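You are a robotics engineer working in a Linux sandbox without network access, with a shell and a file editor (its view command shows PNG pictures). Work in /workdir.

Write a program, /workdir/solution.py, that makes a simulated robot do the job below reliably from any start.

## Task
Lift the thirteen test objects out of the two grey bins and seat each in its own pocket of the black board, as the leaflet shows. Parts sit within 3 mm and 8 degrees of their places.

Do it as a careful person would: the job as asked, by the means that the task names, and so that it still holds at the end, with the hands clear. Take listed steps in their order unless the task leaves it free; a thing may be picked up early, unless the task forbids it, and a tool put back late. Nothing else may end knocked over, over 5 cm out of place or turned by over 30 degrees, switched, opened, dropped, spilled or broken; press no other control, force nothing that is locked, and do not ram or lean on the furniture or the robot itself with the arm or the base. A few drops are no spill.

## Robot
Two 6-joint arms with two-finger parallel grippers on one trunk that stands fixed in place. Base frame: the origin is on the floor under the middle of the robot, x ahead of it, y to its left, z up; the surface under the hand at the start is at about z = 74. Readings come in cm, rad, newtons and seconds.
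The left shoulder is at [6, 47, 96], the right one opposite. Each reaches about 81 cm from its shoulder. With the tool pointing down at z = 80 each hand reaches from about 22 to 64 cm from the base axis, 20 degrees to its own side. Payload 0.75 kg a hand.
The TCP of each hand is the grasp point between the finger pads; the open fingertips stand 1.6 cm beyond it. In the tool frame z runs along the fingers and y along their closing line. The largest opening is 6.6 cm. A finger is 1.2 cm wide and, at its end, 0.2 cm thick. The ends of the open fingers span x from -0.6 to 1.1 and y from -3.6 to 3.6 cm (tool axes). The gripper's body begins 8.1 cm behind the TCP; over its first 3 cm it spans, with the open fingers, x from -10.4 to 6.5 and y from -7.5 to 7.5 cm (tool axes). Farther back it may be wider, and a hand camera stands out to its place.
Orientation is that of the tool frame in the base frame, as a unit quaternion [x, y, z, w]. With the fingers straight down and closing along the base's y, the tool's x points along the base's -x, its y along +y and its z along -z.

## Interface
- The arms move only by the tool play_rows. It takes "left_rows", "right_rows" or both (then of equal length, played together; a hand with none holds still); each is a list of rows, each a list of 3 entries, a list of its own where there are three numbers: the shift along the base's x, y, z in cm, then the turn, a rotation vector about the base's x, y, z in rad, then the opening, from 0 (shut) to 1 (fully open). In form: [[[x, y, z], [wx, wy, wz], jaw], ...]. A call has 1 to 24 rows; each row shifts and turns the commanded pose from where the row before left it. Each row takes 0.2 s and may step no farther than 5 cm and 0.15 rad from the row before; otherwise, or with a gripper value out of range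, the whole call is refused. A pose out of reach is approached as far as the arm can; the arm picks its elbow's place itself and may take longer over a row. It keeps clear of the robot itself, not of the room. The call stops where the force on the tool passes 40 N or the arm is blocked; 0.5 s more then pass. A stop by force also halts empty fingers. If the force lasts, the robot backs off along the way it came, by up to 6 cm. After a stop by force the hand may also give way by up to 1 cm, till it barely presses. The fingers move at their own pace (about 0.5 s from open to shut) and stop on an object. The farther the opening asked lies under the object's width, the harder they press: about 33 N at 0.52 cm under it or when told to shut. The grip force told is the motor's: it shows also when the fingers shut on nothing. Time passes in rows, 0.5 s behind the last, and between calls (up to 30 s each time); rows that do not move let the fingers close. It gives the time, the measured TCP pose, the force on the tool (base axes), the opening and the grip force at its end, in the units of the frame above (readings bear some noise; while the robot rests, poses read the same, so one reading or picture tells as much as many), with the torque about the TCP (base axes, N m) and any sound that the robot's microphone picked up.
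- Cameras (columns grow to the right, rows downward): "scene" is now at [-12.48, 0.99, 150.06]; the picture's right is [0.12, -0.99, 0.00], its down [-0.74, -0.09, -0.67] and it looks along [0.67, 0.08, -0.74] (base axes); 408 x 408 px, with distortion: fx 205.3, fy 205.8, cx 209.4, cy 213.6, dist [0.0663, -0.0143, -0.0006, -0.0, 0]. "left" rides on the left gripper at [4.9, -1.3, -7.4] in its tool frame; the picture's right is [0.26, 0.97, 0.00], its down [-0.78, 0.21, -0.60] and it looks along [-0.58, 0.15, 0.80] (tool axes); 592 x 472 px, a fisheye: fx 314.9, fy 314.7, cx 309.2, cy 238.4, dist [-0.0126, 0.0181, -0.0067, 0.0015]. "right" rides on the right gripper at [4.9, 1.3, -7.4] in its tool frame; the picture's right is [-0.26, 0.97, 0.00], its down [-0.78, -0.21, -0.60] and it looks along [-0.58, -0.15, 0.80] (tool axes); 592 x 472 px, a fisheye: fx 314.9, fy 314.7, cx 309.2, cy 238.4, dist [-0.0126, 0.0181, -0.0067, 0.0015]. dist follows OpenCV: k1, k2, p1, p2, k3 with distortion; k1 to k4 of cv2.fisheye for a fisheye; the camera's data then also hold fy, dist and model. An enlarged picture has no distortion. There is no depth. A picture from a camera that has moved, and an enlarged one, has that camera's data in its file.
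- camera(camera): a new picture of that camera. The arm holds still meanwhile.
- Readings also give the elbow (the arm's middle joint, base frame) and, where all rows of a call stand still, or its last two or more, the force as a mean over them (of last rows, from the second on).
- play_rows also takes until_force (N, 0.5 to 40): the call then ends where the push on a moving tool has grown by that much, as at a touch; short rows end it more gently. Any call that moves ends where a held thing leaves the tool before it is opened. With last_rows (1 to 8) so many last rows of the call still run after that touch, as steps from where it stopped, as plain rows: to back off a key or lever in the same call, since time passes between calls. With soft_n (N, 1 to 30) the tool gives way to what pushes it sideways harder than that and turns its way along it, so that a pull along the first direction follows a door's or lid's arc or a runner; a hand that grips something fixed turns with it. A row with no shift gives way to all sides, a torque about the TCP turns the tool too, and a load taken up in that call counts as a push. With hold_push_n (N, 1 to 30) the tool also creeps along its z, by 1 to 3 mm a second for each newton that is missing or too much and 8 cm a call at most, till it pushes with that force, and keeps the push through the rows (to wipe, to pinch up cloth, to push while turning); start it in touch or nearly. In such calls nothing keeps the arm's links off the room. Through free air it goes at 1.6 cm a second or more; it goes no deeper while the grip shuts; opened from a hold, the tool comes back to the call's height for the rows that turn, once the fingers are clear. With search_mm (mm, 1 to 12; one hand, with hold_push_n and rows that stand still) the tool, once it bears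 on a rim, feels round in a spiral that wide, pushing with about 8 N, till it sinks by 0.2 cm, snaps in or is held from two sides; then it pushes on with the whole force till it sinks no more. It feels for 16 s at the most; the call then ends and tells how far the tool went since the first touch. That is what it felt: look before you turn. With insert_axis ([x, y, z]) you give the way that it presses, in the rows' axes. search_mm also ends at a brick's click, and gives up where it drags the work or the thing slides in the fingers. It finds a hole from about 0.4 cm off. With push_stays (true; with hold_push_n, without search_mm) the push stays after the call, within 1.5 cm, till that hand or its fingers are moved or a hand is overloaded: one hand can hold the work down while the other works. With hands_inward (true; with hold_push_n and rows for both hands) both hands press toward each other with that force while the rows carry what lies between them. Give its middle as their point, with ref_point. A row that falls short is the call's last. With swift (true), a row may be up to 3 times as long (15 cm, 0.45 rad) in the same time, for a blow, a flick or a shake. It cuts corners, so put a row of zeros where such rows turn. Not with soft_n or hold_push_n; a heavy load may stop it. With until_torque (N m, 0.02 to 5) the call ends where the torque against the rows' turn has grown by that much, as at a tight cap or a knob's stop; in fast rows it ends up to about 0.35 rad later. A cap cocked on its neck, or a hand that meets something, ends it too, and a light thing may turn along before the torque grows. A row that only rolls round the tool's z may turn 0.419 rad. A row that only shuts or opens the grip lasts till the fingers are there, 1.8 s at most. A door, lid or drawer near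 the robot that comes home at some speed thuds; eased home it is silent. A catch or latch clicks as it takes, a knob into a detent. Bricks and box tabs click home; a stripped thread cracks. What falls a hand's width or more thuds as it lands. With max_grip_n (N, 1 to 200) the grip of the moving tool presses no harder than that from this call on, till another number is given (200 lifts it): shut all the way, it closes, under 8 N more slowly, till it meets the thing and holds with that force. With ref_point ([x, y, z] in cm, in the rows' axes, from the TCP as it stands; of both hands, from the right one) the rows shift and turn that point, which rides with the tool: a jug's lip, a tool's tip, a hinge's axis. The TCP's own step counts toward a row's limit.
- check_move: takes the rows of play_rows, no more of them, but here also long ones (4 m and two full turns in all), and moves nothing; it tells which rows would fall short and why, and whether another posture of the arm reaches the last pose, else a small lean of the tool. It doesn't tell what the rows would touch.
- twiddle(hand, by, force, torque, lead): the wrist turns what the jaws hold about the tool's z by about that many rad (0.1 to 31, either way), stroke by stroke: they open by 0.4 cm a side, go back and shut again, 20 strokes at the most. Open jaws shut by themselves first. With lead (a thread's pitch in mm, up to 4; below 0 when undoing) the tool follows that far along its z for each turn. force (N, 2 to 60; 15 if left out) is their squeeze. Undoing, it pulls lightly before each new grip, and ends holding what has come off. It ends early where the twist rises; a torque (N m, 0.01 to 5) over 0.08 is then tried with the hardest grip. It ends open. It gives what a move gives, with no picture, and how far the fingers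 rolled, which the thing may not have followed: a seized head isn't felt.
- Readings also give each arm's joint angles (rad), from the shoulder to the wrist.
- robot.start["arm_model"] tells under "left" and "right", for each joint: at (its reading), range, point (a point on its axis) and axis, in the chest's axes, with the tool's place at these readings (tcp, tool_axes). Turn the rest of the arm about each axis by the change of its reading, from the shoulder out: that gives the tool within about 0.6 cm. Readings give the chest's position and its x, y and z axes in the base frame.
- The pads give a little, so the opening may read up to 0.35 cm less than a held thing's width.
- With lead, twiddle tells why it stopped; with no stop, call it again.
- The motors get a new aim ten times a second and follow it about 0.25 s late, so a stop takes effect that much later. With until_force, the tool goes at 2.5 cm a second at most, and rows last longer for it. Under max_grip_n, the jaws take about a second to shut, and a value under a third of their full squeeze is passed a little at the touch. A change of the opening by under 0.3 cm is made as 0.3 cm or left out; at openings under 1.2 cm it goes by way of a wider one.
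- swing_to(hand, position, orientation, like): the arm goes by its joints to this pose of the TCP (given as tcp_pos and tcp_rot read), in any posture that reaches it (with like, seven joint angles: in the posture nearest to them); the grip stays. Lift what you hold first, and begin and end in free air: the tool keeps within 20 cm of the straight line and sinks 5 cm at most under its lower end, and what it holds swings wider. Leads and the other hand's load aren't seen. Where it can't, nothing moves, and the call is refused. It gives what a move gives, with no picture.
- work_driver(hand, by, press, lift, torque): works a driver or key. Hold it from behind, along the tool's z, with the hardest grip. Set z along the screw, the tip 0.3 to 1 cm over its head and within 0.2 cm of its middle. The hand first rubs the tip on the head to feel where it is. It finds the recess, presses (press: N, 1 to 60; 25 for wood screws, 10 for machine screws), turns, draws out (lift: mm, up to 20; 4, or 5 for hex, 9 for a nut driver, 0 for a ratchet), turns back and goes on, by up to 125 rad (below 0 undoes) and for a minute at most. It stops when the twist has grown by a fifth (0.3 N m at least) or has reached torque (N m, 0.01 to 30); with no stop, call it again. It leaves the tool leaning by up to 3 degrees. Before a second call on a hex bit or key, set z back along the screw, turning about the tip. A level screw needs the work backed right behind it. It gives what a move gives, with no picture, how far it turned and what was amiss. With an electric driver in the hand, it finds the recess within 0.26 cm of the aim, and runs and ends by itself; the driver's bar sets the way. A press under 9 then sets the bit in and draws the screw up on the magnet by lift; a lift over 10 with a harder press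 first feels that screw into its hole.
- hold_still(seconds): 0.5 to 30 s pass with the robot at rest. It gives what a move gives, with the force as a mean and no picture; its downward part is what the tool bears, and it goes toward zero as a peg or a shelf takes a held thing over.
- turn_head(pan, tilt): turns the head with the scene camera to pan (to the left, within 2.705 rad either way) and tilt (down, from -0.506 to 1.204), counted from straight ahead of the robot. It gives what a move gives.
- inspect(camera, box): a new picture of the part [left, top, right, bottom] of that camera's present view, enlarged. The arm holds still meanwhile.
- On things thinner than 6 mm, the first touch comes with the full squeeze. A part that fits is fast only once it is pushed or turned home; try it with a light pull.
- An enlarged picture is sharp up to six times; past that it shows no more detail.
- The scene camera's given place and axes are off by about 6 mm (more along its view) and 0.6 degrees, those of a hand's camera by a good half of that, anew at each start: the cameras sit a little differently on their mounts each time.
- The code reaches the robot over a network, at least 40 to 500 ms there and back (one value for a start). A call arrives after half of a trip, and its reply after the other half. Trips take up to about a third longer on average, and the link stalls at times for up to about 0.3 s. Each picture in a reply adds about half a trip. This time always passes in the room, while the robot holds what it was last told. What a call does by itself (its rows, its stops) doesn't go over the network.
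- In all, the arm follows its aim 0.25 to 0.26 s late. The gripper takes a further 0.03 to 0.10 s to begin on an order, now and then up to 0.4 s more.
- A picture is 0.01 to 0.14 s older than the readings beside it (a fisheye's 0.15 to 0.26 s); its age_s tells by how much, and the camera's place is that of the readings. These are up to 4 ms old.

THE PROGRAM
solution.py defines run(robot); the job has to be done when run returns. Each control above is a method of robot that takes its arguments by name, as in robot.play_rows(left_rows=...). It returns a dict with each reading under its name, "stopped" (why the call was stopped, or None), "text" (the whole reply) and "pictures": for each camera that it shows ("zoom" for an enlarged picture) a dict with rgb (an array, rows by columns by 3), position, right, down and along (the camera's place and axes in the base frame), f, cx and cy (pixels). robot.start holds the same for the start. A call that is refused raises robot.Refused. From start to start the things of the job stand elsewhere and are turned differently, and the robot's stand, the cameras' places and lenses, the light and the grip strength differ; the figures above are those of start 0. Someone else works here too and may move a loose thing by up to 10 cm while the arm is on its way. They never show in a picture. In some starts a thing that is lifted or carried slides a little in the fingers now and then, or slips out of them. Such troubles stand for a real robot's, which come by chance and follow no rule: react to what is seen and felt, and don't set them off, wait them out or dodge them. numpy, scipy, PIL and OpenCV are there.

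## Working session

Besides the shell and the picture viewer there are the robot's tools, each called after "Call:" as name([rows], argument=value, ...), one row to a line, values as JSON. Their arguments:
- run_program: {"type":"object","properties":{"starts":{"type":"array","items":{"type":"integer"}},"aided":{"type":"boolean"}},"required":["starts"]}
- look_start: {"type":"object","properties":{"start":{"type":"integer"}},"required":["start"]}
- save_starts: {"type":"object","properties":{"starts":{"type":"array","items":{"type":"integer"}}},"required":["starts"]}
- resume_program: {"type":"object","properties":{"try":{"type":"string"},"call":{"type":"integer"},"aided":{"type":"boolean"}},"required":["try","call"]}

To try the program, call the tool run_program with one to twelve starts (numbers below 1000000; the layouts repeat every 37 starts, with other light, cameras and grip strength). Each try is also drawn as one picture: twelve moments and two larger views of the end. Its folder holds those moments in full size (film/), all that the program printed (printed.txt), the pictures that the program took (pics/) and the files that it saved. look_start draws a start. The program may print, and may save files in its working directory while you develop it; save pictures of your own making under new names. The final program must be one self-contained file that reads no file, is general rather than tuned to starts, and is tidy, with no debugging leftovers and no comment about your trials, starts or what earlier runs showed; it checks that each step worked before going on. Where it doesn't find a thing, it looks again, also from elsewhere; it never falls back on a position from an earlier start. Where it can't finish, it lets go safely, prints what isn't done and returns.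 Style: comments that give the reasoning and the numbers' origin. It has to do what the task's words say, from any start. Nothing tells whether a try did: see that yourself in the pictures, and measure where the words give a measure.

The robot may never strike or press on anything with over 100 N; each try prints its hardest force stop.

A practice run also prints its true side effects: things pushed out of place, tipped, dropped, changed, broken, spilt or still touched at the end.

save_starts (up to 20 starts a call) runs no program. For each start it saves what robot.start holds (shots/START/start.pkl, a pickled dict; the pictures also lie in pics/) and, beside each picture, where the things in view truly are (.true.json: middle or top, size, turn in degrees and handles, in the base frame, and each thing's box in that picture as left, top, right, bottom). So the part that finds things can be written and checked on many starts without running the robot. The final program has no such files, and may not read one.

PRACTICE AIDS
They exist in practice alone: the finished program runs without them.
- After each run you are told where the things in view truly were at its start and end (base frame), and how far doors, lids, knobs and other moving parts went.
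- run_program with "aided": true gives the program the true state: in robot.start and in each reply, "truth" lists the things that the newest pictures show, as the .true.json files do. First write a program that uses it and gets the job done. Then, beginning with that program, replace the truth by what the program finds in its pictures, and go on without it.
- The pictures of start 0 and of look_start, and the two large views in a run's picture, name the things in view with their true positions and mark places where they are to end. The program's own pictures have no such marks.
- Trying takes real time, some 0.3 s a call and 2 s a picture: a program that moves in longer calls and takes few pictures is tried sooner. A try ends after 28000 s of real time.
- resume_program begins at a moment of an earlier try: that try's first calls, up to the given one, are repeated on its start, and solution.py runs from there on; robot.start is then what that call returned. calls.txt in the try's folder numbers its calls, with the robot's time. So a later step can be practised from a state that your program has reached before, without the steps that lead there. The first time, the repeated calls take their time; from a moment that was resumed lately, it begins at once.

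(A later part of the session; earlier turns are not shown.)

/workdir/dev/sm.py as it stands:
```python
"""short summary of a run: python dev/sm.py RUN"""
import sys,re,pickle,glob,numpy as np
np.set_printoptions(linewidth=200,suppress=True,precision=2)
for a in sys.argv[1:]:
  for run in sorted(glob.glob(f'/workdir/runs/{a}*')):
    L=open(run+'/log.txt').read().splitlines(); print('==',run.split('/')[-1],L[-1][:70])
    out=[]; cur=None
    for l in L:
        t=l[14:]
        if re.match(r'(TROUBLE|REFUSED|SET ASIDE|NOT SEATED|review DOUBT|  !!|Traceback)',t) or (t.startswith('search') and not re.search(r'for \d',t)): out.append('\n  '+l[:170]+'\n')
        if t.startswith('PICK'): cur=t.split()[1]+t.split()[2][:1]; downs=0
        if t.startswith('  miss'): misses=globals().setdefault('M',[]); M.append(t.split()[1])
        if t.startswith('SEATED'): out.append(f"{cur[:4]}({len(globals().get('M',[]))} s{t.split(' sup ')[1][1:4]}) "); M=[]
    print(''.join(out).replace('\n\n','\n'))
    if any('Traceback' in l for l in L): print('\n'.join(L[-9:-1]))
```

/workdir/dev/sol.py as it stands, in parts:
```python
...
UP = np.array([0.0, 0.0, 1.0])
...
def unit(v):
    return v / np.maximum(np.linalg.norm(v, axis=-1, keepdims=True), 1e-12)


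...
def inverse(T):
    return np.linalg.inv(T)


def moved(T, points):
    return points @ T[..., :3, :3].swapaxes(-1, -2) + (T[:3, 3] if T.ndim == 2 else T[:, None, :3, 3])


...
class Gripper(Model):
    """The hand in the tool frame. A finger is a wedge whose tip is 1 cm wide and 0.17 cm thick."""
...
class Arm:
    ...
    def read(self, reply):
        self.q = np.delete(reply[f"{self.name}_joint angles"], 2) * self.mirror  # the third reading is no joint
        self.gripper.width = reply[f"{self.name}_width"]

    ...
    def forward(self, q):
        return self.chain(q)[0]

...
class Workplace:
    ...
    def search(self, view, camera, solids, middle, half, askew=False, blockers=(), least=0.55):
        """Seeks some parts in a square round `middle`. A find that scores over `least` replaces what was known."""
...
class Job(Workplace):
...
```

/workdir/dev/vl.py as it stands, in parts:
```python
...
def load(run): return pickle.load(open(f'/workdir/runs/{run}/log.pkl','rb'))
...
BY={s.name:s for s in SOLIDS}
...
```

Call:
run_program(starts=[1000,1001,1002,1003,1004,1005,1006,1007,1008,1009,1010,1011])

```text
start 1000: the program ran to its end; ended at 1086 s after 464 calls; force stops 0; side effects: none; picture: runs/024_start1000/film.png
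truly, at the start (base frame, cm): cross block middle [61.9, -32.0, 76.0], turned -63.0 degrees; small skittle middle [53.3, 28.4, 77.6], turned 1.0 degrees; triangle block middle [49.9, -28.9, 76.0], turned -117.0 degrees; oval block middle [46.3, 33.0, 75.9], turned -34.0 degrees; test cube middle [60.4, -22.3, 76.0], turned -25.0 degrees; wooden spool middle [51.7, -37.3, 76.6], turned 78.0 degrees; t-shaped block middle [52.9, 34.5, 76.0], turned -90.0 degrees; wooden ball middle [65.9, 45.5, 76.5], turned -158.0 degrees; test bar middle [49.7, -22.5, 75.9], turned -19.0 degrees; steel cylinder middle [58.0, 37.9, 76.8], turned 66.0 degrees; half-round block middle [57.0, 44.2, 76.0], turned -69.0 degrees; hexagon block middle [48.7, 44.7, 76.1], turned 31.0 degrees; rubber slab middle [55.3, -27.6, 75.8], turned -88.0 degrees
truly, at the end (base frame, cm): cross block middle [62.1, 15.5, 76.2], turned 0.0 degrees; small skittle middle [62.0, 8.5, 77.8], turned 51.0 degrees; triangle block middle [61.7, 2.1, 76.2], turned 30.0 degrees; oval block middle [62.0, -5.4, 76.1], turned -90.0 degrees; test cube middle [55.1, 19.0, 76.2], turned 0.0 degrees; wooden spool middle [55.0, 12.0, 76.8], turned 157.0 degrees; t-shaped block middle [54.2, 4.9, 76.2], turned -90.0 degrees; wooden ball middle [55.1, -2.0, 76.7], turned 153.0 degrees; test bar middle [55.1, -9.0, 76.1], turned 90.0 degrees; steel cylinder middle [48.0, 15.5, 77.0], turned 106.0 degrees; half-round block middle [48.2, 8.5, 76.2], turned -90.0 degrees; hexagon block middle [47.9, 1.5, 76.3], turned 90.0 degrees; rubber slab middle [47.9, -5.6, 76.0], turned -90.0 degrees
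All thirteen parts are seated.

start 1001: the program ran to its end; ended at 975 s after 450 calls; force stops 0; side effects: none; picture: runs/024_start1001/film.png
truly, at the start (base frame, cm): cross block middle [60.4, -37.4, 76.0], turned 39.0 degrees; small skittle middle [52.3, 22.9, 77.6], turned 101.0 degrees; triangle block middle [47.3, -33.9, 76.0], turned -130.0 degrees; oval block middle [57.4, 38.3, 75.9], turned 84.0 degrees; test cube middle [62.1, -25.5, 76.0], turned -164.0 degrees; wooden spool middle [46.4, -43.0, 76.6], turned 134.0 degrees; t-shaped block middle [47.1, 41.1, 76.0], turned 71.0 degrees; wooden ball middle [50.8, 33.7, 76.5], turned 150.0 degrees; test bar middle [55.4, -29.6, 75.9], turned 85.0 degrees; steel cylinder middle [45.1, 34.5, 76.8], turned -78.0 degrees; half-round block middle [45.7, 26.3, 76.0], turned -110.0 degrees; hexagon block middle [61.2, 27.7, 76.1], turned -17.0 degrees; rubber slab middle [53.5, -40.7, 75.8], turned 55.0 degrees
truly, at the end (base frame, cm): cross block middle [62.1, 10.4, 76.2], turned 90.0 degrees; small skittle middle [62.0, 3.5, 77.8], turned 162.0 degrees; triangle block middle [61.7, -4.0, 76.2], turned 150.0 degrees; oval block middle [61.9, -10.5, 76.1], turned 90.0 degrees; test cube middle [55.0, 14.0, 76.2], turned 2.0 degrees; wooden spool middle [55.0, 7.0, 76.8], turned 135.0 degrees; t-shaped block middle [54.3, -0.1, 76.2], turned -90.0 degrees; wooden ball middle [54.9, -6.9, 76.7], turned 158.0 degrees; test bar middle [54.9, -14.1, 76.1], turned 90.0 degrees; steel cylinder middle [48.0, 10.5, 77.0], turned -148.0 degrees; half-round block middle [48.1, 3.5, 76.2], turned -90.0 degrees; hexagon block middle [48.0, -3.5, 76.3], turned 30.0 degrees; rubber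 slab middle [48.0, -10.5, 76.0], turned 90.0 degrees
All thirteen parts are seated.

start 1002: the program ran to its end; ended at 1078 s after 455 calls; force stops 0; side effects: none; picture: runs/024_start1002/film.png
truly, at the start (base frame, cm): cross block middle [49.4, -16.3, 76.0], turned 73.0 degrees; small skittle middle [62.6, 41.3, 77.6], turned 174.0 degrees; triangle block middle [51.9, -24.9, 76.0], turned -80.0 degrees; oval block middle [56.7, 45.2, 75.9], turned -112.0 degrees; test cube middle [59.8, -23.6, 76.0], turned -179.0 degrees; wooden spool middle [49.4, -31.0, 76.6], turned -81.0 degrees; t-shaped block middle [56.7, 38.2, 76.0], turned 125.0 degrees; wooden ball middle [50.1, 37.0, 76.5], turned 176.0 degrees; test bar middle [57.8, -15.7, 75.9], turned 43.0 degrees; steel cylinder middle [44.2, 36.4, 76.8], turned 115.0 degrees; half-round block middle [64.3, 34.5, 76.0], turned -20.0 degrees; hexagon block middle [50.6, 51.4, 76.1], turned 83.0 degrees; rubber slab middle [55.4, -32.3, 75.8], turned -158.0 degrees
truly, at the end (base frame, cm): cross block middle [62.0, 20.5, 76.2], turned -180.0 degrees; small skittle middle [62.0, 13.5, 77.8], turned 114.0 degrees; triangle block middle [62.7, 6.5, 76.2], turned -91.0 degrees; oval block middle [62.1, -0.5, 76.1], turned 90.0 degrees; test cube middle [55.1, 24.0, 76.2], turned 0.0 degrees; wooden spool middle [55.0, 17.0, 76.8], turned -111.0 degrees; t-shaped block middle [54.2, 10.0, 76.2], turned -90.0 degrees; wooden ball middle [54.9, 2.8, 76.7], turned 73.0 degrees; test bar middle [55.0, -4.0, 76.1], turned 91.0 degrees; steel cylinder middle [47.9, 20.5, 77.0], turned 125.0 degrees; half-round block middle [48.1, 13.5, 76.2], turned -90.0 degrees; hexagon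 block middle [48.1, 6.5, 76.3], turned 30.0 degrees; rubber slab middle [47.9, -0.5, 76.0], turned -90.0 degrees
All thirteen parts are seated.

start 1003: the program ran to its end; ended at 963 s after 460 calls; force stops 0; side effects: none; picture: runs/024_start1003/film.png
truly, at the start (base frame, cm): cross block middle [51.3, -19.8, 76.0], turned 162.0 degrees; small skittle middle [62.6, 45.6, 77.6], turned -19.0 degrees; triangle block middle [47.3, -28.5, 76.0], turned -128.0 degrees; oval block middle [50.6, 34.8, 75.9], turned 86.0 degrees; test cube middle [60.3, -19.6, 76.0], turned -59.0 degrees; wooden spool middle [62.4, -30.7, 76.6], turned -88.0 degrees; t-shaped block middle [63.8, 29.6, 76.0], turned 114.0 degrees; wooden ball middle [57.0, 29.4, 76.5], turned -131.0 degrees; test bar middle [54.6, -30.1, 75.9], turned -176.0 degrees; steel cylinder middle [48.6, 27.6, 76.8], turned 80.0 degrees; half-round block middle [62.8, 40.7, 76.0], turned -169.0 degrees; hexagon block middle [54.4, 42.4, 76.1], turned -32.0 degrees; rubber slab middle [63.1, -24.9, 75.8], turned -1.0 degrees
truly, at the end (base frame, cm): cross block middle [61.9, 15.6, 76.2], turned -90.0 degrees; small skittle middle [62.0, 8.5, 77.8], turned 2.0 degrees; triangle block middle [62.7, 1.5, 76.2], turned -90.0 degrees; oval block middle [62.0, -5.4, 76.1], turned 90.0 degrees; test cube middle [55.0, 19.1, 76.2], turned 0.0 degrees; wooden spool middle [55.0, 12.1, 76.8], turned -17.0 degrees; t-shaped block middle [54.2, 5.1, 76.2], turned -89.0 degrees; wooden ball middle [55.0, -2.0, 76.7], turned 128.0 degrees; test bar middle [55.1, -9.0, 76.1], turned -90.0 degrees; steel cylinder middle [48.0, 15.5, 77.0], turned 69.0 degrees; half-round block middle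 [48.1, 8.4, 76.2], turned -90.0 degrees; hexagon block middle [48.0, 1.5, 76.3], turned -92.0 degrees; rubber slab middle [48.0, -5.5, 76.0], turned 91.0 degrees
All thirteen parts are seated.

start 1004: the program ran to its end; ended at 959 s after 456 calls; force stops 0; side effects: none; picture: runs/024_start1004/film.png
truly, at the start (base frame, cm): cross block middle [51.3, -23.9, 76.0], turned -94.0 degrees; small skittle middle [53.6, 36.3, 77.6], turned -148.0 degrees; triangle block middle [47.2, -34.5, 76.0], turned -53.0 degrees; oval block middle [47.6, 37.2, 75.9], turned 84.0 degrees; test cube middle [60.3, -24.8, 76.0], turned -86.0 degrees; wooden spool middle [44.5, -27.6, 76.6], turned -147.0 degrees; t-shaped block middle [47.2, 30.1, 76.0], turned -42.0 degrees; wooden ball middle [62.5, 37.9, 76.5], turned -154.0 degrees; test bar middle [61.4, -31.2, 75.9], turned 115.0 degrees; steel cylinder middle [65.1, 30.2, 76.8], turned 3.0 degrees; half-round block middle [52.2, 42.5, 76.0], turned -4.0 degrees; hexagon block middle [62.5, 45.0, 76.1], turned -35.0 degrees; rubber slab middle [55.6, -36.0, 75.8], turned 78.0 degrees
truly, at the end (base frame, cm): cross block middle [61.9, 15.6, 76.2], turned 0.0 degrees; small skittle middle [62.0, 8.6, 77.8], turned -118.0 degrees; triangle block middle [61.6, 2.1, 76.2], turned 30.0 degrees; oval block middle [61.9, -5.5, 76.1], turned 92.0 degrees; test cube middle [55.0, 18.9, 76.2], turned 90.0 degrees; wooden spool middle [55.0, 12.0, 76.8], turned -96.0 degrees; t-shaped block middle [54.2, 5.0, 76.2], turned -91.0 degrees; wooden ball middle [54.9, -2.0, 76.7], turned -133.0 degrees; test bar middle [54.9, -8.9, 76.1], turned -90.0 degrees; steel cylinder middle [48.0, 15.5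, 77.0], turned -47.0 degrees; half-round block middle [48.1, 8.5, 76.2], turned -90.0 degrees; hexagon block middle [47.9, 1.5, 76.3], turned -90.0 degrees; rubber slab middle [47.9, -5.5, 76.0], turned 90.0 degrees
All thirteen parts are seated.

start 1005: the program ran to its end; ended at 1156 s after 497 calls; force stops 0; side effects: none; picture: runs/024_start1005/film.png
truly, at the start (base frame, cm): cross block middle [63.9, -41.0, 76.0], turned -84.0 degrees; small skittle middle [64.1, 21.1, 77.6], turned -82.0 degrees; triangle block middle [56.1, -34.3, 76.0], turned 7.0 degrees; oval block middle [51.2, 20.9, 75.9], turned 102.0 degrees; test cube middle [56.4, -41.4, 76.0], turned 111.0 degrees; wooden spool middle [48.5, -46.1, 76.6], turned 66.0 degrees; t-shaped block middle [53.5, 28.0, 76.0], turned -59.0 degrees; wooden ball middle [53.0, 36.7, 76.5], turned 99.0 degrees; test bar middle [46.0, -29.4, 75.9], turned 120.0 degrees; steel cylinder middle [47.7, 39.0, 76.8], turned -71.0 degrees; half-round block middle [62.5, 30.0, 76.0], turned 46.0 degrees; hexagon block middle [45.0, 22.9, 76.1], turned -76.0 degrees; rubber slab middle [57.5, -47.5, 75.8], turned -158.0 degrees
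truly, at the end (base frame, cm): cross block middle [62.0, 5.5, 76.2], turned 90.0 degrees; small skittle middle [61.9, -1.5, 77.8], turned -141.0 degrees; triangle block middle [62.6, -8.4, 76.2], turned -89.0 degrees; oval block middle [62.0, -15.5, 76.1], turned 88.0 degrees; test cube middle [55.0, 9.0, 76.2], turned -89.0 degrees; wooden spool middle [55.0, 2.0, 76.8], turned 165.0 degrees; t-shaped block middle [54.1, -5.1, 76.2], turned -90.0 degrees; wooden ball middle [55.2, -12.0, 76.7], turned 119.0 degrees; test bar middle [55.0, -18.9, 76.1], turned -89.0 degrees; steel cylinder middle [48.0, 5.5, 77.0], turned 18.0 degrees; half-round block middle [48.1, -1.4, 76.2], turned -90.0 degrees; hexagon block middle [47.9, -8.5, 76.3], turned 30.0 degrees; rubber slab middle [48.0, -15.5, 76.0], turned -88.0 degrees
All thirteen parts are seated.

start 1006: the program ran to its end; ended at 928 s after 458 calls; force stops 0; side effects: none; picture: runs/024_start1006/film.png
truly, at the start (base frame, cm): cross block middle [62.2, -26.3, 76.0], turned 159.0 degrees; small skittle middle [52.0, 34.3, 77.6], turned 105.0 degrees; triangle block middle [46.5, -18.3, 76.0], turned -86.0 degrees; oval block middle [48.8, 45.7, 75.9], turned 127.0 degrees; test cube middle [56.8, -14.7, 76.0], turned 84.0 degrees; wooden spool middle [52.8, -22.1, 76.6], turned -29.0 degrees; t-shaped block middle [62.2, 36.2, 76.0], turned -48.0 degrees; wooden ball middle [56.4, 47.2, 76.5], turned -120.0 degrees; test bar middle [45.4, -26.1, 75.9], turned -136.0 degrees; steel cylinder middle [43.7, 33.3, 76.8], turned 129.0 degrees; half-round block middle [63.3, 43.6, 76.0], turned -55.0 degrees; hexagon block middle [64.2, 50.5, 76.1], turned -56.0 degrees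; rubber slab middle [53.9, -31.1, 75.8], turned 38.0 degrees
truly, at the end (base frame, cm): cross block middle [62.1, 20.5, 76.2], turned 0.0 degrees; small skittle middle [62.0, 13.6, 77.8], turned 145.0 degrees; triangle block middle [61.7, 7.2, 76.2], turned 30.0 degrees; oval block middle [62.0, -0.5, 76.1], turned 91.0 degrees; test cube middle [55.0, 24.1, 76.2], turned 180.0 degrees; wooden spool middle [55.0, 16.9, 76.8], turned 62.0 degrees; t-shaped block middle [54.2, 10.0, 76.2], turned -90.0 degrees; wooden ball middle [54.9, 3.1, 76.7], turned -100.0 degrees; test bar middle [54.9, -4.1, 76.1], turned 90.0 degrees; steel cylinder middle [48.0, 20.5, 77.0], turned 119.0 degrees; half-round block middle [48.1, 13.6, 76.2], turned -90.0 degrees; hexagon block middle [47.9, 6.6, 76.3], turned -30.0 degrees; rubber slab middle [47.9, -0.5, 76.0], turned 90.0 degrees
All thirteen parts are seated.

start 1007: the program ran to its end; ended at 923 s after 446 calls; force stops 0; side effects: none; picture: runs/024_start1007/film.png
truly, at the start (base frame, cm): cross block middle [57.4, -21.0, 76.0], turned 6.0 degrees; small skittle middle [58.1, 45.8, 77.6], turned -56.0 degrees; triangle block middle [48.5, -28.2, 76.0], turned -126.0 degrees; oval block middle [45.3, 47.2, 75.9], turned 71.0 degrees; test cube middle [55.8, -28.1, 76.0], turned -155.0 degrees; wooden spool middle [59.0, -35.1, 76.6], turned -32.0 degrees; t-shaped block middle [62.7, 34.0, 76.0], turned 19.0 degrees; wooden ball middle [55.0, 34.6, 76.5], turned -82.0 degrees; test bar middle [49.3, -20.1, 75.9], turned 153.0 degrees; steel cylinder middle [51.6, 46.5, 76.8], turned -115.0 degrees; half-round block middle [62.7, 40.2, 76.0], turned -7.0 degrees; hexagon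 block middle [51.0, 41.3, 76.1], turned -90.0 degrees; rubber slab middle [62.2, -28.0, 75.8], turned 109.0 degrees
truly, at the end (base frame, cm): cross block middle [62.0, 15.5, 76.2], turned 90.0 degrees; small skittle middle [62.0, 8.5, 77.8], turned -166.0 degrees; triangle block middle [61.6, 2.0, 76.2], turned 30.0 degrees; oval block middle [62.1, -5.5, 76.1], turned -90.0 degrees; test cube middle [55.1, 18.9, 76.2], turned -90.0 degrees; wooden spool middle [55.0, 12.1, 76.8], turned 68.0 degrees; t-shaped block middle [54.3, 4.9, 76.2], turned -90.0 degrees; wooden ball middle [54.9, -2.0, 76.7], turned -64.0 degrees; test bar middle [55.0, -9.0, 76.1], turned 90.0 degrees; steel cylinder middle [48.0, 15.5, 77.0], turned 175.0 degrees; half-round block middle [48.2, 8.6, 76.2], turned -90.0 degrees; hexagon block middle [48.0, 1.5, 76.3], turned -30.0 degrees; rubber slab middle [48.0, -5.6, 76.0], turned 90.0 degrees
All thirteen parts are seated.

start 1008: the program ran to its end; ended at 1011 s after 463 calls; force stops 0; side effects: none; picture: runs/024_start1008/film.png
truly, at the start (base frame, cm): cross block middle [64.3, -30.4, 76.0], turned -78.0 degrees; small skittle middle [54.6, 45.3, 77.6], turned 10.0 degrees; triangle block middle [48.5, -29.8, 76.0], turned 17.0 degrees; oval block middle [47.6, 38.0, 75.9], turned -30.0 degrees; test cube middle [55.7, -25.0, 76.0], turned 90.0 degrees; wooden spool middle [51.5, -36.4, 76.6], turned 19.0 degrees; t-shaped block middle [61.4, 30.6, 76.0], turned -75.0 degrees; wooden ball middle [55.8, 37.5, 76.5], turned -105.0 degrees; test bar middle [48.8, -21.4, 75.9], turned -79.0 degrees; steel cylinder middle [51.8, 30.5, 76.8], turned -22.0 degrees; half-round block middle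 [62.6, 46.2, 76.0], turned -108.0 degrees; hexagon block middle [46.2, 30.5, 76.1], turned -142.0 degrees; rubber slab middle [57.1, -31.1, 75.8], turned 8.0 degrees
truly, at the end (base frame, cm): cross block middle [62.0, 15.5, 76.2], turned 90.0 degrees; small skittle middle [62.0, 8.5, 77.8], turned 28.0 degrees; triangle block middle [62.6, 1.6, 76.2], turned -90.0 degrees; oval block middle [62.0, -5.5, 76.1], turned -91.0 degrees; test cube middle [55.1, 19.0, 76.2], turned -180.0 degrees; wooden spool middle [55.0, 12.0, 76.8], turned -12.0 degrees; t-shaped block middle [54.2, 5.1, 76.2], turned -90.0 degrees; wooden ball middle [55.0, -2.0, 76.7], turned -88.0 degrees; test bar middle [55.0, -9.0, 76.1], turned -89.0 degrees; steel cylinder middle [47.9, 15.5, 77.0], turned 58.0 degrees; half-round block middle [48.1, 8.6, 76.2], turned -90.0 degrees; hexagon block middle [48.0, 1.5, 76.3], turned 150.0 degrees; rubber slab middle [48.0, -5.5, 76.0], turned 91.0 degrees
All thirteen parts are seated.

start 1009: the program ran to its end; ended at 1822 s after 698 calls; force stops 0; side effects: none; picture: runs/024_start1009/film.png
truly, at the start (base frame, cm): cross block middle [61.9, -22.0, 76.0], turned -126.0 degrees; small skittle middle [63.7, 49.1, 77.6], turned -70.0 degrees; triangle block middle [53.1, -29.2, 76.0], turned -129.0 degrees; oval block middle [49.7, 31.4, 75.9], turned 138.0 degrees; test cube middle [70.1, -22.4, 76.0], turned 144.0 degrees; wooden spool middle [64.5, -29.9, 76.6], turned 47.0 degrees; t-shaped block middle [56.5, 32.7, 76.0], turned 68.0 degrees; wooden ball middle [56.7, 39.2, 76.5], turned -91.0 degrees; test bar middle [51.4, -20.2, 75.9], turned -121.0 degrees; steel cylinder middle [64.2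, 32.9, 76.8], turned -170.0 degrees; half-round block middle [67.7, 43.3, 76.0], turned 119.0 degrees; hexagon block middle [54.1, 45.4, 76.1], turned -103.0 degrees; rubber slab middle [60.1, -36.6, 75.8], turned -8.0 degrees
truly, at the end (base frame, cm): cross block middle [67.0, 15.5, 76.2], turned 0.0 degrees; small skittle middle [67.0, 8.5, 77.8], turned -167.0 degrees; triangle block middle [67.8, 1.5, 76.2], turned -90.0 degrees; oval block middle [67.0, -5.4, 76.1], turned -90.0 degrees; test cube middle [60.0, 19.0, 76.2], turned 179.0 degrees; wooden spool middle [59.9, 11.9, 76.8], turned 86.0 degrees; t-shaped block middle [59.2, 5.0, 76.2], turned -90.0 degrees; wooden ball middle [60.0, -2.0, 76.7], turned -86.0 degrees; test bar middle [60.0, -9.1, 76.1], turned 89.0 degrees; steel cylinder middle [52.9, 15.5, 77.0], turned -171.0 degrees; half-round block middle [53.1, 8.4, 76.2], turned -90.0 degrees; hexagon block middle [53.0, 1.5, 76.3], turned 151.0 degrees; rubber slab middle [52.9, -5.5, 76.0], turned 90.0 degrees
All thirteen parts are seated.

start 1010: the program ran to its end; ended at 1108 s after 509 calls; force stops 0; side effects: none; picture: runs/024_start1010/film.png
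truly, at the start (base frame, cm): cross block middle [65.0, -34.9, 76.0], turned 99.0 degrees; small skittle middle [62.7, 27.2, 77.6], turned 131.0 degrees; triangle block middle [63.7, -48.3, 76.0], turned -2.0 degrees; oval block middle [49.3, 38.1, 75.9], turned -166.0 degrees; test cube middle [59.1, -31.4, 76.0], turned -70.0 degrees; wooden spool middle [60.8, -42.5, 76.6], turned -159.0 degrees; t-shaped block middle [48.4, 30.7, 76.0], turned 6.0 degrees; wooden ball middle [44.2, 23.4, 76.5], turned 28.0 degrees; test bar middle [51.1, -42.3, 75.9], turned -158.0 degrees; steel cylinder middle [56.0, 21.2, 76.8], turned 70.0 degrees; half-round block middle [55.6, 27.2, 76.0], turned 8.0 degrees; hexagon block middle [59.3, 38.1, 76.1], turned -167.0 degrees; rubber slab middle [53.0, -33.1, 75.8], turned 131.0 degrees
truly, at the end (base frame, cm): cross block middle [61.9, 5.5, 76.2], turned -180.0 degrees; small skittle middle [62.0, -1.5, 77.8], turned 142.0 degrees; triangle block middle [61.8, -7.9, 76.2], turned 30.0 degrees; oval block middle [62.0, -15.5, 76.1], turned 90.0 degrees; test cube middle [54.9, 9.1, 76.2], turned 90.0 degrees; wooden spool middle [54.9, 2.0, 76.8], turned -89.0 degrees; t-shaped block middle [54.2, -4.9, 76.2], turned -90.0 degrees; wooden ball middle [55.0, -12.0, 76.7], turned -24.0 degrees; test bar middle [55.1, -18.9, 76.1], turned -90.0 degrees; steel cylinder middle [47.9, 5.5, 77.0], turned 51.0 degrees; half-round block middle [48.2, -1.5, 76.2], turned -88.0 degrees; hexagon block middle [48.1, -8.5, 76.3], turned 90.0 degrees; rubber slab middle [48.0, -15.5, 76.0], turned -90.0 degrees
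All thirteen parts are seated.

start 1011: the program ran to its end; ended at 1087 s after 466 calls; force stops 0; side effects: none; picture: runs/024_start1011/film.png
truly, at the start (base frame, cm): cross block middle [52.4, -25.3, 76.0], turned 169.0 degrees; small skittle middle [62.3, 46.1, 77.6], turned 99.0 degrees; triangle block middle [44.5, -20.8, 76.0], turned 23.0 degrees; oval block middle [53.5, 42.1, 75.9], turned 46.0 degrees; test cube middle [52.3, -18.9, 76.0], turned 134.0 degrees; wooden spool middle [48.7, -34.4, 76.6], turned -160.0 degrees; t-shaped block middle [58.0, 32.1, 76.0], turned -74.0 degrees; wooden ball middle [50.9, 35.4, 76.5], turned -3.0 degrees; test bar middle [60.3, -22.2, 75.9], turned 16.0 degrees; steel cylinder middle [44.9, 35.0, 76.8], turned -138.0 degrees; half-round block middle [64.5, 36.1, 76.0], turned 110.0 degrees; hexagon block middle [64.2, 29.5, 76.1], turned -76.0 degrees; rubber slab middle [65.1, -32.8, 75.8], turned -120.0 degrees
truly, at the end (base frame, cm): cross block middle [61.9, 15.6, 76.2], turned -90.0 degrees; small skittle middle [62.0, 8.6, 77.8], turned 30.0 degrees; triangle block middle [61.6, 2.2, 76.2], turned 30.0 degrees; oval block middle [61.9, -5.5, 76.1], turned -90.0 degrees; test cube middle [55.0, 19.0, 76.2], turned -90.0 degrees; wooden spool middle [55.0, 12.0, 76.8], turned -90.0 degrees; t-shaped block middle [54.2, 4.9, 76.2], turned -90.0 degrees; wooden ball middle [55.1, -2.0, 76.7], turned -9.0 degrees; test bar middle [55.0, -9.0, 76.1], turned 89.0 degrees; steel cylinder middle [48.0, 15.6, 77.0], turned -109.0 degrees; half-round block middle [48.1, 8.5, 76.2], turned -90.0 degrees; hexagon block middle [47.9, 1.5, 76.3], turned -90.0 degrees; rubber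 slab middle [47.9, -5.5, 76.0], turned -90.0 degrees
All thirteen parts are seated.
```

```bash
cd /workdir && python dev/sm.py 024 | grep -v "for steel cylinder ()" | cut -c1-190
```

```text
== 024_start1000 [ 464 1085.6] END real 1707s in calls 1611s

  [  70  165.4] NOT SEATED oval block sup 0.97 off [ 0.14  0.16 -0.17  0.33 -0.16 -0.05] 
oval(4 s.97) tria(2 s.94) smal(2 s.00) cros(2 s.96) 
  [ 207  492.0] NOT SEATED test bar sup 0.80 off [-0.   -0.26  0.15 -1.45  0.41 -0.92] 
test(2 s.00) wood(3 s.89) t-sh(6 s.92) 
  [ 274  646.3] search 99 1.2s for wooden spool ()  [('wooden s', [51.5, -38.2, 76.6], 1.0)] 13
wood(2 s.00) test(3 s.98) rubb(2 s.00) hexa(2 s.94) half(3 s.83) stee(3 s.00) 
== 024_start1001 [ 450  974.7] END real 1659s in calls 1545s
oval(2 s.91) tria(2 s.93) smal(3 s.94) cros(2 s.97) test(4 s.99) wood(4 s.00) 
  [ 223  477.3] search 80 3.4s for t-shaped block ()  [] 13
  [ 225  484.1] search 82 4.8s for t-shaped block ()  [] 13
t-sh(2 s.81) wood(5 s.00) test(3 s.00) 
  [ 350  767.9] search 126 15.7s for rubber slab ()  [] 13
rubb(2 s.99) hexa(4 s.90) half(3 s.81) stee(3 s.00) 
== 024_start1002 [ 455 1076.9] END real 1726s in calls 1610s
oval(2 s.98) tria(2 s.97) smal(3 s.00) cros(2 s.97) test(2 s.93) wood(2 s.76) t-sh(2 s.86) 
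  [ 278  669.2] search 97 2.4s for wooden spool ()  [('wooden s', [30.7, -0.3, 76.2], 1.0)] 13
  [ 278  669.2] TROUBLE the grip planned for the wooden spool no longer suits
wood(2 s.00) test(4 s.00) 
  [ 357  860.3] search 125 9.9s for rubber slab ()  [] 13
rubb(3 s.99) hexa(2 s.86) half(2 s.89) stee(2 s.00) 
== 024_start1003 [ 460  963.1] END real 1583s in calls 1481s
oval(2 s.96) tria(2 s.97) smal(2 s.00) cros(2 s.97) test(2 s.98) wood(4 s.94) t-sh(2 s.98) 
  [ 297  634.0] search 103 0.9s for wooden spool ()  [] 13
wood(2 s.00) test(2 s.00) rubb(2 s.00) hexa(2 s.92) half(2 s.96) stee(2 s.93) 
== 024_start1004 [ 456  958.8] END real 1556s in calls 1462s

oval(3 s.96) tria(3 s.94) smal(2 s.00) cros(2 s.93) test(2 s.99) wood(2 s.91) t-sh(3 s.95) wood(2 s.00) test(4 s.00) rubb(2 s.99) hexa(2 s.94) half(2 s.90) stee(3 s.93) 
== 024_start1005 [ 497 1155.4] END real 1804s in calls 1704s

  [  26   63.0] search 9 1.4s for oval block ()  [] 13
  [  47  116.3] search 16 0.7s for oval block ()  [('oval blo', [30.2, -4.6, 75.5], 1.0)] 13
  [  47  116.3] TROUBLE the grip planned for the oval block no longer suits
oval(4 s.00) tria(2 s.98) smal(3 s.99) cros(3 s.96) test(3 s.00) wood(5 s.77) t-sh(4 s.97) wood(2 s.00) test(3 s.00) rubb(2 s.00) hexa(4 s.95) half(5 s.95) stee(2 s.00) 
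== 024_start1006 [ 458  928.1] END real 1568s in calls 1469s

  [   8    4.9] search 3 0.7s for small skittle ()  [('small sk', [50.4, 34.2, 77.6], 1.0)] 13
oval(3 s.97) tria(2 s.98) smal(3 s.00) cros(3 s.98) test(3 s.92) wood(2 s.00) t-sh(3 s.96) wood(2 s.00) test(2 s.97) rubb(5 s.00) hexa(3 s.97) half(2 s.83) stee(2 s.00) 
== 024_start1007 [ 446  923.1] END real 1563s in calls 1464s

oval(2 s.97) tria(3 s.94) smal(2 s.00) cros(2 s.94) test(2 s.00) wood(2 s.99) t-sh(2 s.88) wood(2 s.00) test(2 s.00) rubb(2 s.00) hexa(2 s.93) half(3 s.87) stee(2 s.97) 
== 024_start1008 [ 463 1010.6] END real 1668s in calls 1559s
oval(4 s.97) tria(2 s.89) smal(3 s.97) cros(2 s.92) test(5 s.96) wood(2 s.85) t-sh(4 s.88) wood(2 s.00) test(4 s.99) rubb(2 s.00) hexa(2 s.88) half(2 s.90) 
stee(3 s.00) 
== 024_start1009 [ 698 1821.3] END real 2575s in calls 2335s

  [  54  142.2] TROUBLE the fingers didn't close on the oval block as expected
  [  57  151.9] search 17 1.1s for oval block ()  [('oval blo', [40.5, 0.3, 75.5], 1.0)] 13
  [  57  151.9] TROUBLE the grip planned for the oval block no longer suits
  [  69  184.7]   !! play_rows stopped in row 5 (right hand): the held thing left the tool; the commanded pose is now the measured one {}
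  [  69  184.7] TROUBLE right arm: stopped in row 5 (right hand): the held thing left the tool; the commanded pose is now the measured one
  [  76  208.0] search 23 1.2s for oval block () False [('oval blo', [45.1, -8.5, 75.5], 1.0)] 13
  [ 107  292.9] TROUBLE the fingers didn't close on the oval block as expected
  [ 110  303.7] search 34 1.2s for oval block ()  [('oval blo', [39.6, -13.4, 75.5], 1.0)] 13
  [ 110  303.7] TROUBLE the grip planned for the oval block no longer suits
tria(5 s.90) smal(4 s.93) cros(3 s.85) 
  [ 262  713.2] TROUBLE the fingers didn't close on the oval block as expected
  [ 265  723.2] search 90 1.1s for oval block ()  [('oval blo', [38.6, -11.3, 75.4], 1.0)] 13
  [ 265  723.2] TROUBLE the grip planned for the oval block no longer suits
  [ 294  798.0] TROUBLE the fingers didn't close on the oval block as expected
  [ 297  809.3] search 101 0.9s for oval block ()  [('oval blo', [40.9, -14.3, 75.4], 1.0)] 13
  [ 297  809.3] TROUBLE the grip planned for the oval block no longer suits
  [ 328  886.6]   !! play_rows stopped in row 10 (right hand): the held thing left the tool; the commanded pose is now the measured one {}
  [ 328  886.6] TROUBLE right arm: stopped in row 10 (right hand): the held thing left the tool; the commanded pose is now the measured one
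  [ 335  911.1] search 113 1.9s for oval block () False [] 12
  [ 335  911.1] search 114 14.4s for oval block () True [('oval blo', [52.5, 0.4, 76.8], 0.93)] 13
test(2 s.99) wood(2 s.91) t-sh(4 s.90) wood(3 s.00) test(3 s.00) 
  [ 551 1465.3] search 189 10.8s for rubber slab ()  [('rubber s', [59.6, -37.4, 75.8], 1.0)] 13
rubb(3 s.99) hexa(2 s.93) 
  [ 620 1640.2] search 215 1.4s for half-round block ()  [] 13
half(3 s.81) stee(3 s.00) oval(3 s.94) 
== 024_start1010 [ 509 1107.6] END real 1808s in calls 1697s
oval(2 s.98) tria(3 s.98) smal(2 s.00) cros(2 s.95) test(2 s.89) wood(7 s.98) t-sh(2 s.95) 
  [ 325  733.3] search 113 1.1s for wooden spool ()  [('wooden s', [63.6, -33.8, 76.6], 1.0)] 13
  [ 325  733.3] TROUBLE the grip planned for the wooden spool no longer suits
wood(5 s.00) test(3 s.97) rubb(2 s.92) hexa(3 s.95) half(5 s.85) stee(4 s.00) 
== 024_start1011 [ 466 1086.8] END real 1743s in calls 1644s
oval(4 s.97) tria(2 s.93) smal(3 s.00) cros(4 s.94) test(2 s.93) wood(2 s.83) t-sh(4 s.91) wood(5 s.00) test(3 s.99) rubb(2 s.99) hexa(3 s.98) half(3 s.85) 
stee(2 s.00) 
```

```bash
cd /workdir && awk -F'[][]' '{split($2,a," "); if (a[1]>=22 && a[1]<=110) print}' runs/024_start1009/log.txt | grep -E "PICK|dest|jaw|TROUBLE|miss|cargo|SET" | sed -e 's/jump \[[^]]*\] //' -e 's/ | .*//' | cut -c1-175
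```

```text
[  22   53.1] PICK oval block cost 19.9 w 2.8 left at [49.58 30.51 77.71] lean 4 q [-0.34  0.61  1.67 -0.04  0.76  0.34] spare 15.4
[  30   73.8]   jaw l 0.00 -> 2.63 grip 28.9
[  33   80.0]   look 10 l cargo sup 0.93 d [-0.04  0.04  0.01  0.69  0.98 -0.12]
[  33   80.0]  dest [40.63  0.   75.5 ] tilt 0 cost 18.5 left at [40.5  -0.11 77.25] lean 6 q [-0.89  1.02  0.87 -0.1   1.18  1.18] spare 2.9
[  36   88.3]   look 11 l cargo sup 0.89 d [-0.   -0.    0.01 -0.01 -0.29 -0.06]
[  38   92.3]   look 12 l cargo sup 0.89 d [-0.   -0.    0.01 -0.01 -0.23 -0.04]
[  40   97.7]   jaw l 3.73 -> 3.73 grip 0.1
[  41  101.2] PICK oval block cost 14.4 w 4.6 right at [39.92  0.12 77.06] lean 60 q [ 1.22  1.08  1.13 -1.18  1.14  2.1 ] spare 3.4
[  53  141.0]   jaw r 0.00 -> 2.67 grip 28.6
[  54  142.2]   jaw r 6.03 -> 5.97 grip 0.1
[  54  142.2] TROUBLE the fingers didn't close on the oval block as expected
[  54  142.2] PICK oval block cost 18.1 w 4.6 right at [40.07  0.16 77.1 ] lean 55 q [ 1.2   1.08  1.09 -1.1   1.14  2.03] spare 3.4
[  57  151.9] TROUBLE the grip planned for the oval block no longer suits
[  57  151.9] PICK oval block cost 18.3 w 4.6 right at [40.65 -0.32 77.07] lean 55 q [ 0.66  0.97  1.32  1.32  0.93 -2.04] spare 6.5
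[  66  178.4]   jaw r 0.00 -> 4.41 grip 29.6
[  68  181.6]   look 21 r cargo sup 0.94 d [-0.08 -0.04 -0.03  0.3  -0.11  0.13]
[  68  181.6]  dest [66.45 -6.45 76.59] tilt 4 cost 13.6 right at [65.75 -6.69 78.19] lean 59 q [ 0.65  1.18  0.85 -1.17  0.29  1.39] spare 0.8
[  69  184.7] TROUBLE right arm: stopped in row 5 (right hand): the held thing left the tool; the commanded pose is now the measured one
[  76  208.0] PICK oval block cost 23.0 w 2.8 right at [44.92 -8.26 77.3 ] lean -0 q [ 0.77  0.98  0.96  0.03  1.24 -1.45] spare 3.9
[  87  244.7]   jaw r 0.00 -> 2.65 grip 28.9
[  89  248.0]   look 27 r cargo sup 0.95 d [-0.04 -0.03 -0.05 -0.09 -0.6  -0.63]
[  89  248.0]  dest [ 40.63 -14.    75.5 ] tilt 0 cost 23.0 right at [ 40.98 -13.88  77.34] lean -1 q [0.74 0.74 1.43 0.04 1.   0.51] spare 10.7
[  92  256.3]   look 28 r cargo sup 0.93 d [-0.    0.    0.   -0.    0.09 -0.03]
[  94  259.8]   look 29 r cargo sup 0.93 d [ 0.    0.   -0.   -0.01  0.06 -0.04]
[  96  264.5]   jaw r 3.75 -> 3.75 grip 0.0
[  97  268.1] PICK oval block cost 19.4 w 4.6 right at [ 40.26 -13.47  77.12] lean 55 q [ 1.06  1.07  1.1  -0.8   1.58  2.32] spare 3.5
[ 106  291.6]   jaw r 0.00 -> 2.57 grip 28.9
[ 107  292.9]   jaw r 6.03 -> 5.97 grip 0.1
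[ 107  292.9] TROUBLE the fingers didn't close on the oval block as expected
[ 107  292.9] PICK oval block cost 20.2 w 4.6 right at [ 39.93 -13.51  77.11] lean 55 q [ 1.07  1.06  1.13 -0.82  1.56  2.33] spare 3.9
[ 110  303.7] TROUBLE the grip planned for the oval block no longer suits
[ 110  303.7] PICK oval block cost 24.6 w 2.8 right at [ 39.84 -13.6   77.28] lean 0 q [0.76 0.72 1.48 0.02 0.96 1.56] spare 11.6
```

```bash
cd /workdir && for r in 023_start121 016_start10 016_start47 016_start84; do echo == $r; awk '/PICK oval/{f=1} f{print} /SEATED oval/{exit}' runs/$r/log.txt | grep -E "PICK|dest|jaw . 0.00|TROUBLE|SET" | cut -c1-175; done
```

```text
== 023_start121
[  22   50.7] PICK oval block cost 21.4 w 2.8 left at [49.81 30.95 77.66] lean -5 q [-0.36  0.7   1.5   0.03  1.02  0.27] spare 11.9
[  30   68.7]   jaw l 0.00 -> 2.65 grip 27.9
[  33   74.2]  dest [40.87  0.   75.5 ] tilt 0 cost 20.0 left at [41.06  0.3  77.08] lean -6 q [-0.9   1.04  0.84 -0.09  1.21 -1.96] spare 2.6
[  41   91.7] PICK oval block cost 15.7 w 4.6 right at [40.17  0.12 77.06] lean 60 q [ 1.22  1.07  1.15 -1.19  1.14  2.12] spare 3.8
[  53  126.6]   jaw r 0.00 -> 4.42 grip 28.2
[  55  129.5]  dest [66.84 -5.74 76.43] tilt 0 cost 14.1 right at [66.13 -5.96 78.04] lean 60 q [ 0.66  1.2   0.84 -1.27  0.32  1.47] spare 0.6
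== 016_start10
== 016_start47
== 016_start84
```

```bash
cd /workdir && cat > dev/ov.py <<'EOF'
import re,sys,pickle
from s1 import *
s=BY['oval block']
for run in sys.argv[1:]:
    D=pickle.load(open(f'../runs/{run}/data.pkl','rb')); L={d['n']:i for i,d in enumerate(D) if d['kind']=='look'}
    lines=open(f'../runs/{run}/log.txt').read().splitlines(); on=False
    for k,l in enumerate(lines):
        if 'PICK' in l: on='oval' in l and 'w 4.6' in l
        m=re.search(r'  look (\d+)',l)
        if m: n=int(m[1])
        if on and ' 0.00 -> ' in l:
            d=D[L[n]]; moves=[]
            for e in D[L[n]+1:]:
                if e['kind']!='move' or e['cargo'] or len(moves)>1 or (moves and not e['touching']): break
                moves.append(e)
            arm=Job(R).arms[d['arm']=='right']
            tool=d['after']@inverse(arm.forward(d['q']))@arm.forward(moves[-1]['q'])
            P=d['state']['parts']['oval block'][0]
            rel=inverse(tool)@P; y=P[:3,:3].T@tool[:3,1]
            h=unit(tool[:3,2]*(1-UP)); off=P[:3,3]-moved(tool,Gripper.PAD)
            print(run[-9:],'look',n,l.split('jaw')[1][:16],'ahead %.2f up %.2f side %.2f'%(off@h,off[2],off@tool[:3,1]),'angle %.1f'%np.degrees(np.arctan(y[1]/y[0])),'lean %.0f'%np.degrees(np.arcsin(-tool[2,0])),'sup %.2f'%d['sup']['oval block'][0], 'moves',len(moves))
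EOF
cd dev && python ov.py 024_start1009 023_start121 015_start10 014_start10; cd ..; grep -E "PICK oval|dest .6[67].* -[56]" runs/024_start1009/log.txt | tail -8 | cut -c1-170; python - <<'PY'
import cv2,numpy as np
ims=[cv2.resize(cv2.imread(f'/workdir/runs/024_start1009/look{n:03d}.jpg'),None,fx=.7,fy=.7,interpolation=cv2.INTER_AREA) for n in (15,16,20,21)]
cv2.imwrite('/workdir/dev/a.png',np.vstack([np.hstack(ims[:2]),np.hstack(ims[2:])]))
PY
```

```text
start1009 look 15  r 0.00 -> 2.67  ahead -0.07 up -0.81 side 0.01 angle 20.7 lean 61 sup 0.79 moves 2
start1009 look 20  r 0.00 -> 4.41  ahead 0.03 up -0.84 side 0.07 angle 20.4 lean 55 sup 0.98 moves 1
start1009 look 32  r 0.00 -> 2.57  ahead -0.09 up -0.78 side 0.02 angle 20.1 lean 55 sup 0.97 moves 1
start1009 look 88  r 0.00 -> 1.93  ahead -0.02 up -0.81 side 0.07 angle 20.0 lean 55 sup 0.94 moves 1
start1009 look 99  r 0.00 -> 2.82  ahead -0.09 up -0.89 side -0.09 angle 20.1 lean 55 sup 0.95 moves 1
start1009 look 110  r 0.00 -> 4.43  ahead -0.05 up -0.85 side 0.02 angle 21.1 lean 56 sup 0.94 moves 2
start1009 look 237  r 0.00 -> 4.41  ahead 0.01 up -0.88 side -0.07 angle 20.4 lean 45 sup 0.98 moves 1
_start121 look 15  r 0.00 -> 4.42  ahead 0.05 up -0.94 side -0.08 angle 20.6 lean 61 sup 0.85 moves 2
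5_start10 look 15  r 0.00 -> 4.03  ahead -0.31 up -0.86 side -0.08 angle 20.7 lean 56 sup 0.96 moves 2
5_start10 look 34  r 0.00 -> 4.39  ahead -0.00 up -0.77 side 0.00 angle 20.5 lean 55 sup 0.96 moves 1
[ 284  773.1] PICK oval block cost 21.9 w 4.6 right at [ 40.26 -13.47  77.12] lean 55 q [ 1.06  1.07  1.09 -0.81  1.58  2.32] spare 3.5
[ 294  798.0] PICK oval block cost 22.0 w 4.6 right at [ 40.12 -13.53  77.09] lean 55 q [ 1.06  1.06  1.11 -0.81  1.57  2.32] spare 3.7
[ 297  809.3] PICK oval block cost 26.5 w 2.8 right at [ 40.86 -14.26  77.29] lean 20 q [ 0.86  0.84  1.29 -0.31  1.23  2.23] spare 8.2
[ 315  854.2] PICK oval block cost 22.0 w 4.6 right at [39.99  0.11 77.12] lean 55 q [ 1.2   1.07  1.11 -1.1   1.13  2.02] spare 3.6
[ 327  882.4]  dest [66.45 -6.45 76.59] tilt 4 cost 13.8 right at [65.6  -6.73 78.21] lean 60 q [ 0.65  1.18  0.87 -1.34  0.28  1.55] spare 0.9
[ 335  911.1] PICK oval block cost 29.2 w 2.8 right at [52.41  0.42 78.56] lean 34 q [ 0.71  1.08  0.84  0.42  0.75 -0.76] spare 2.2
[ 670 1753.0] PICK oval block cost 28.9 w 4.6 right at [40.65 -0.53 77.14] lean 45 q [ 0.68  0.97  1.2   1.01  0.97 -1.81] spare 5.6
[ 681 1782.5]  dest [66.37 -6.51 76.74] tilt 8 cost 25.0 right at [65.72 -6.77 78.39] lean 53 q [ 0.64  1.2   0.75 -0.61  0.38  0.84] spare 0.5
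```

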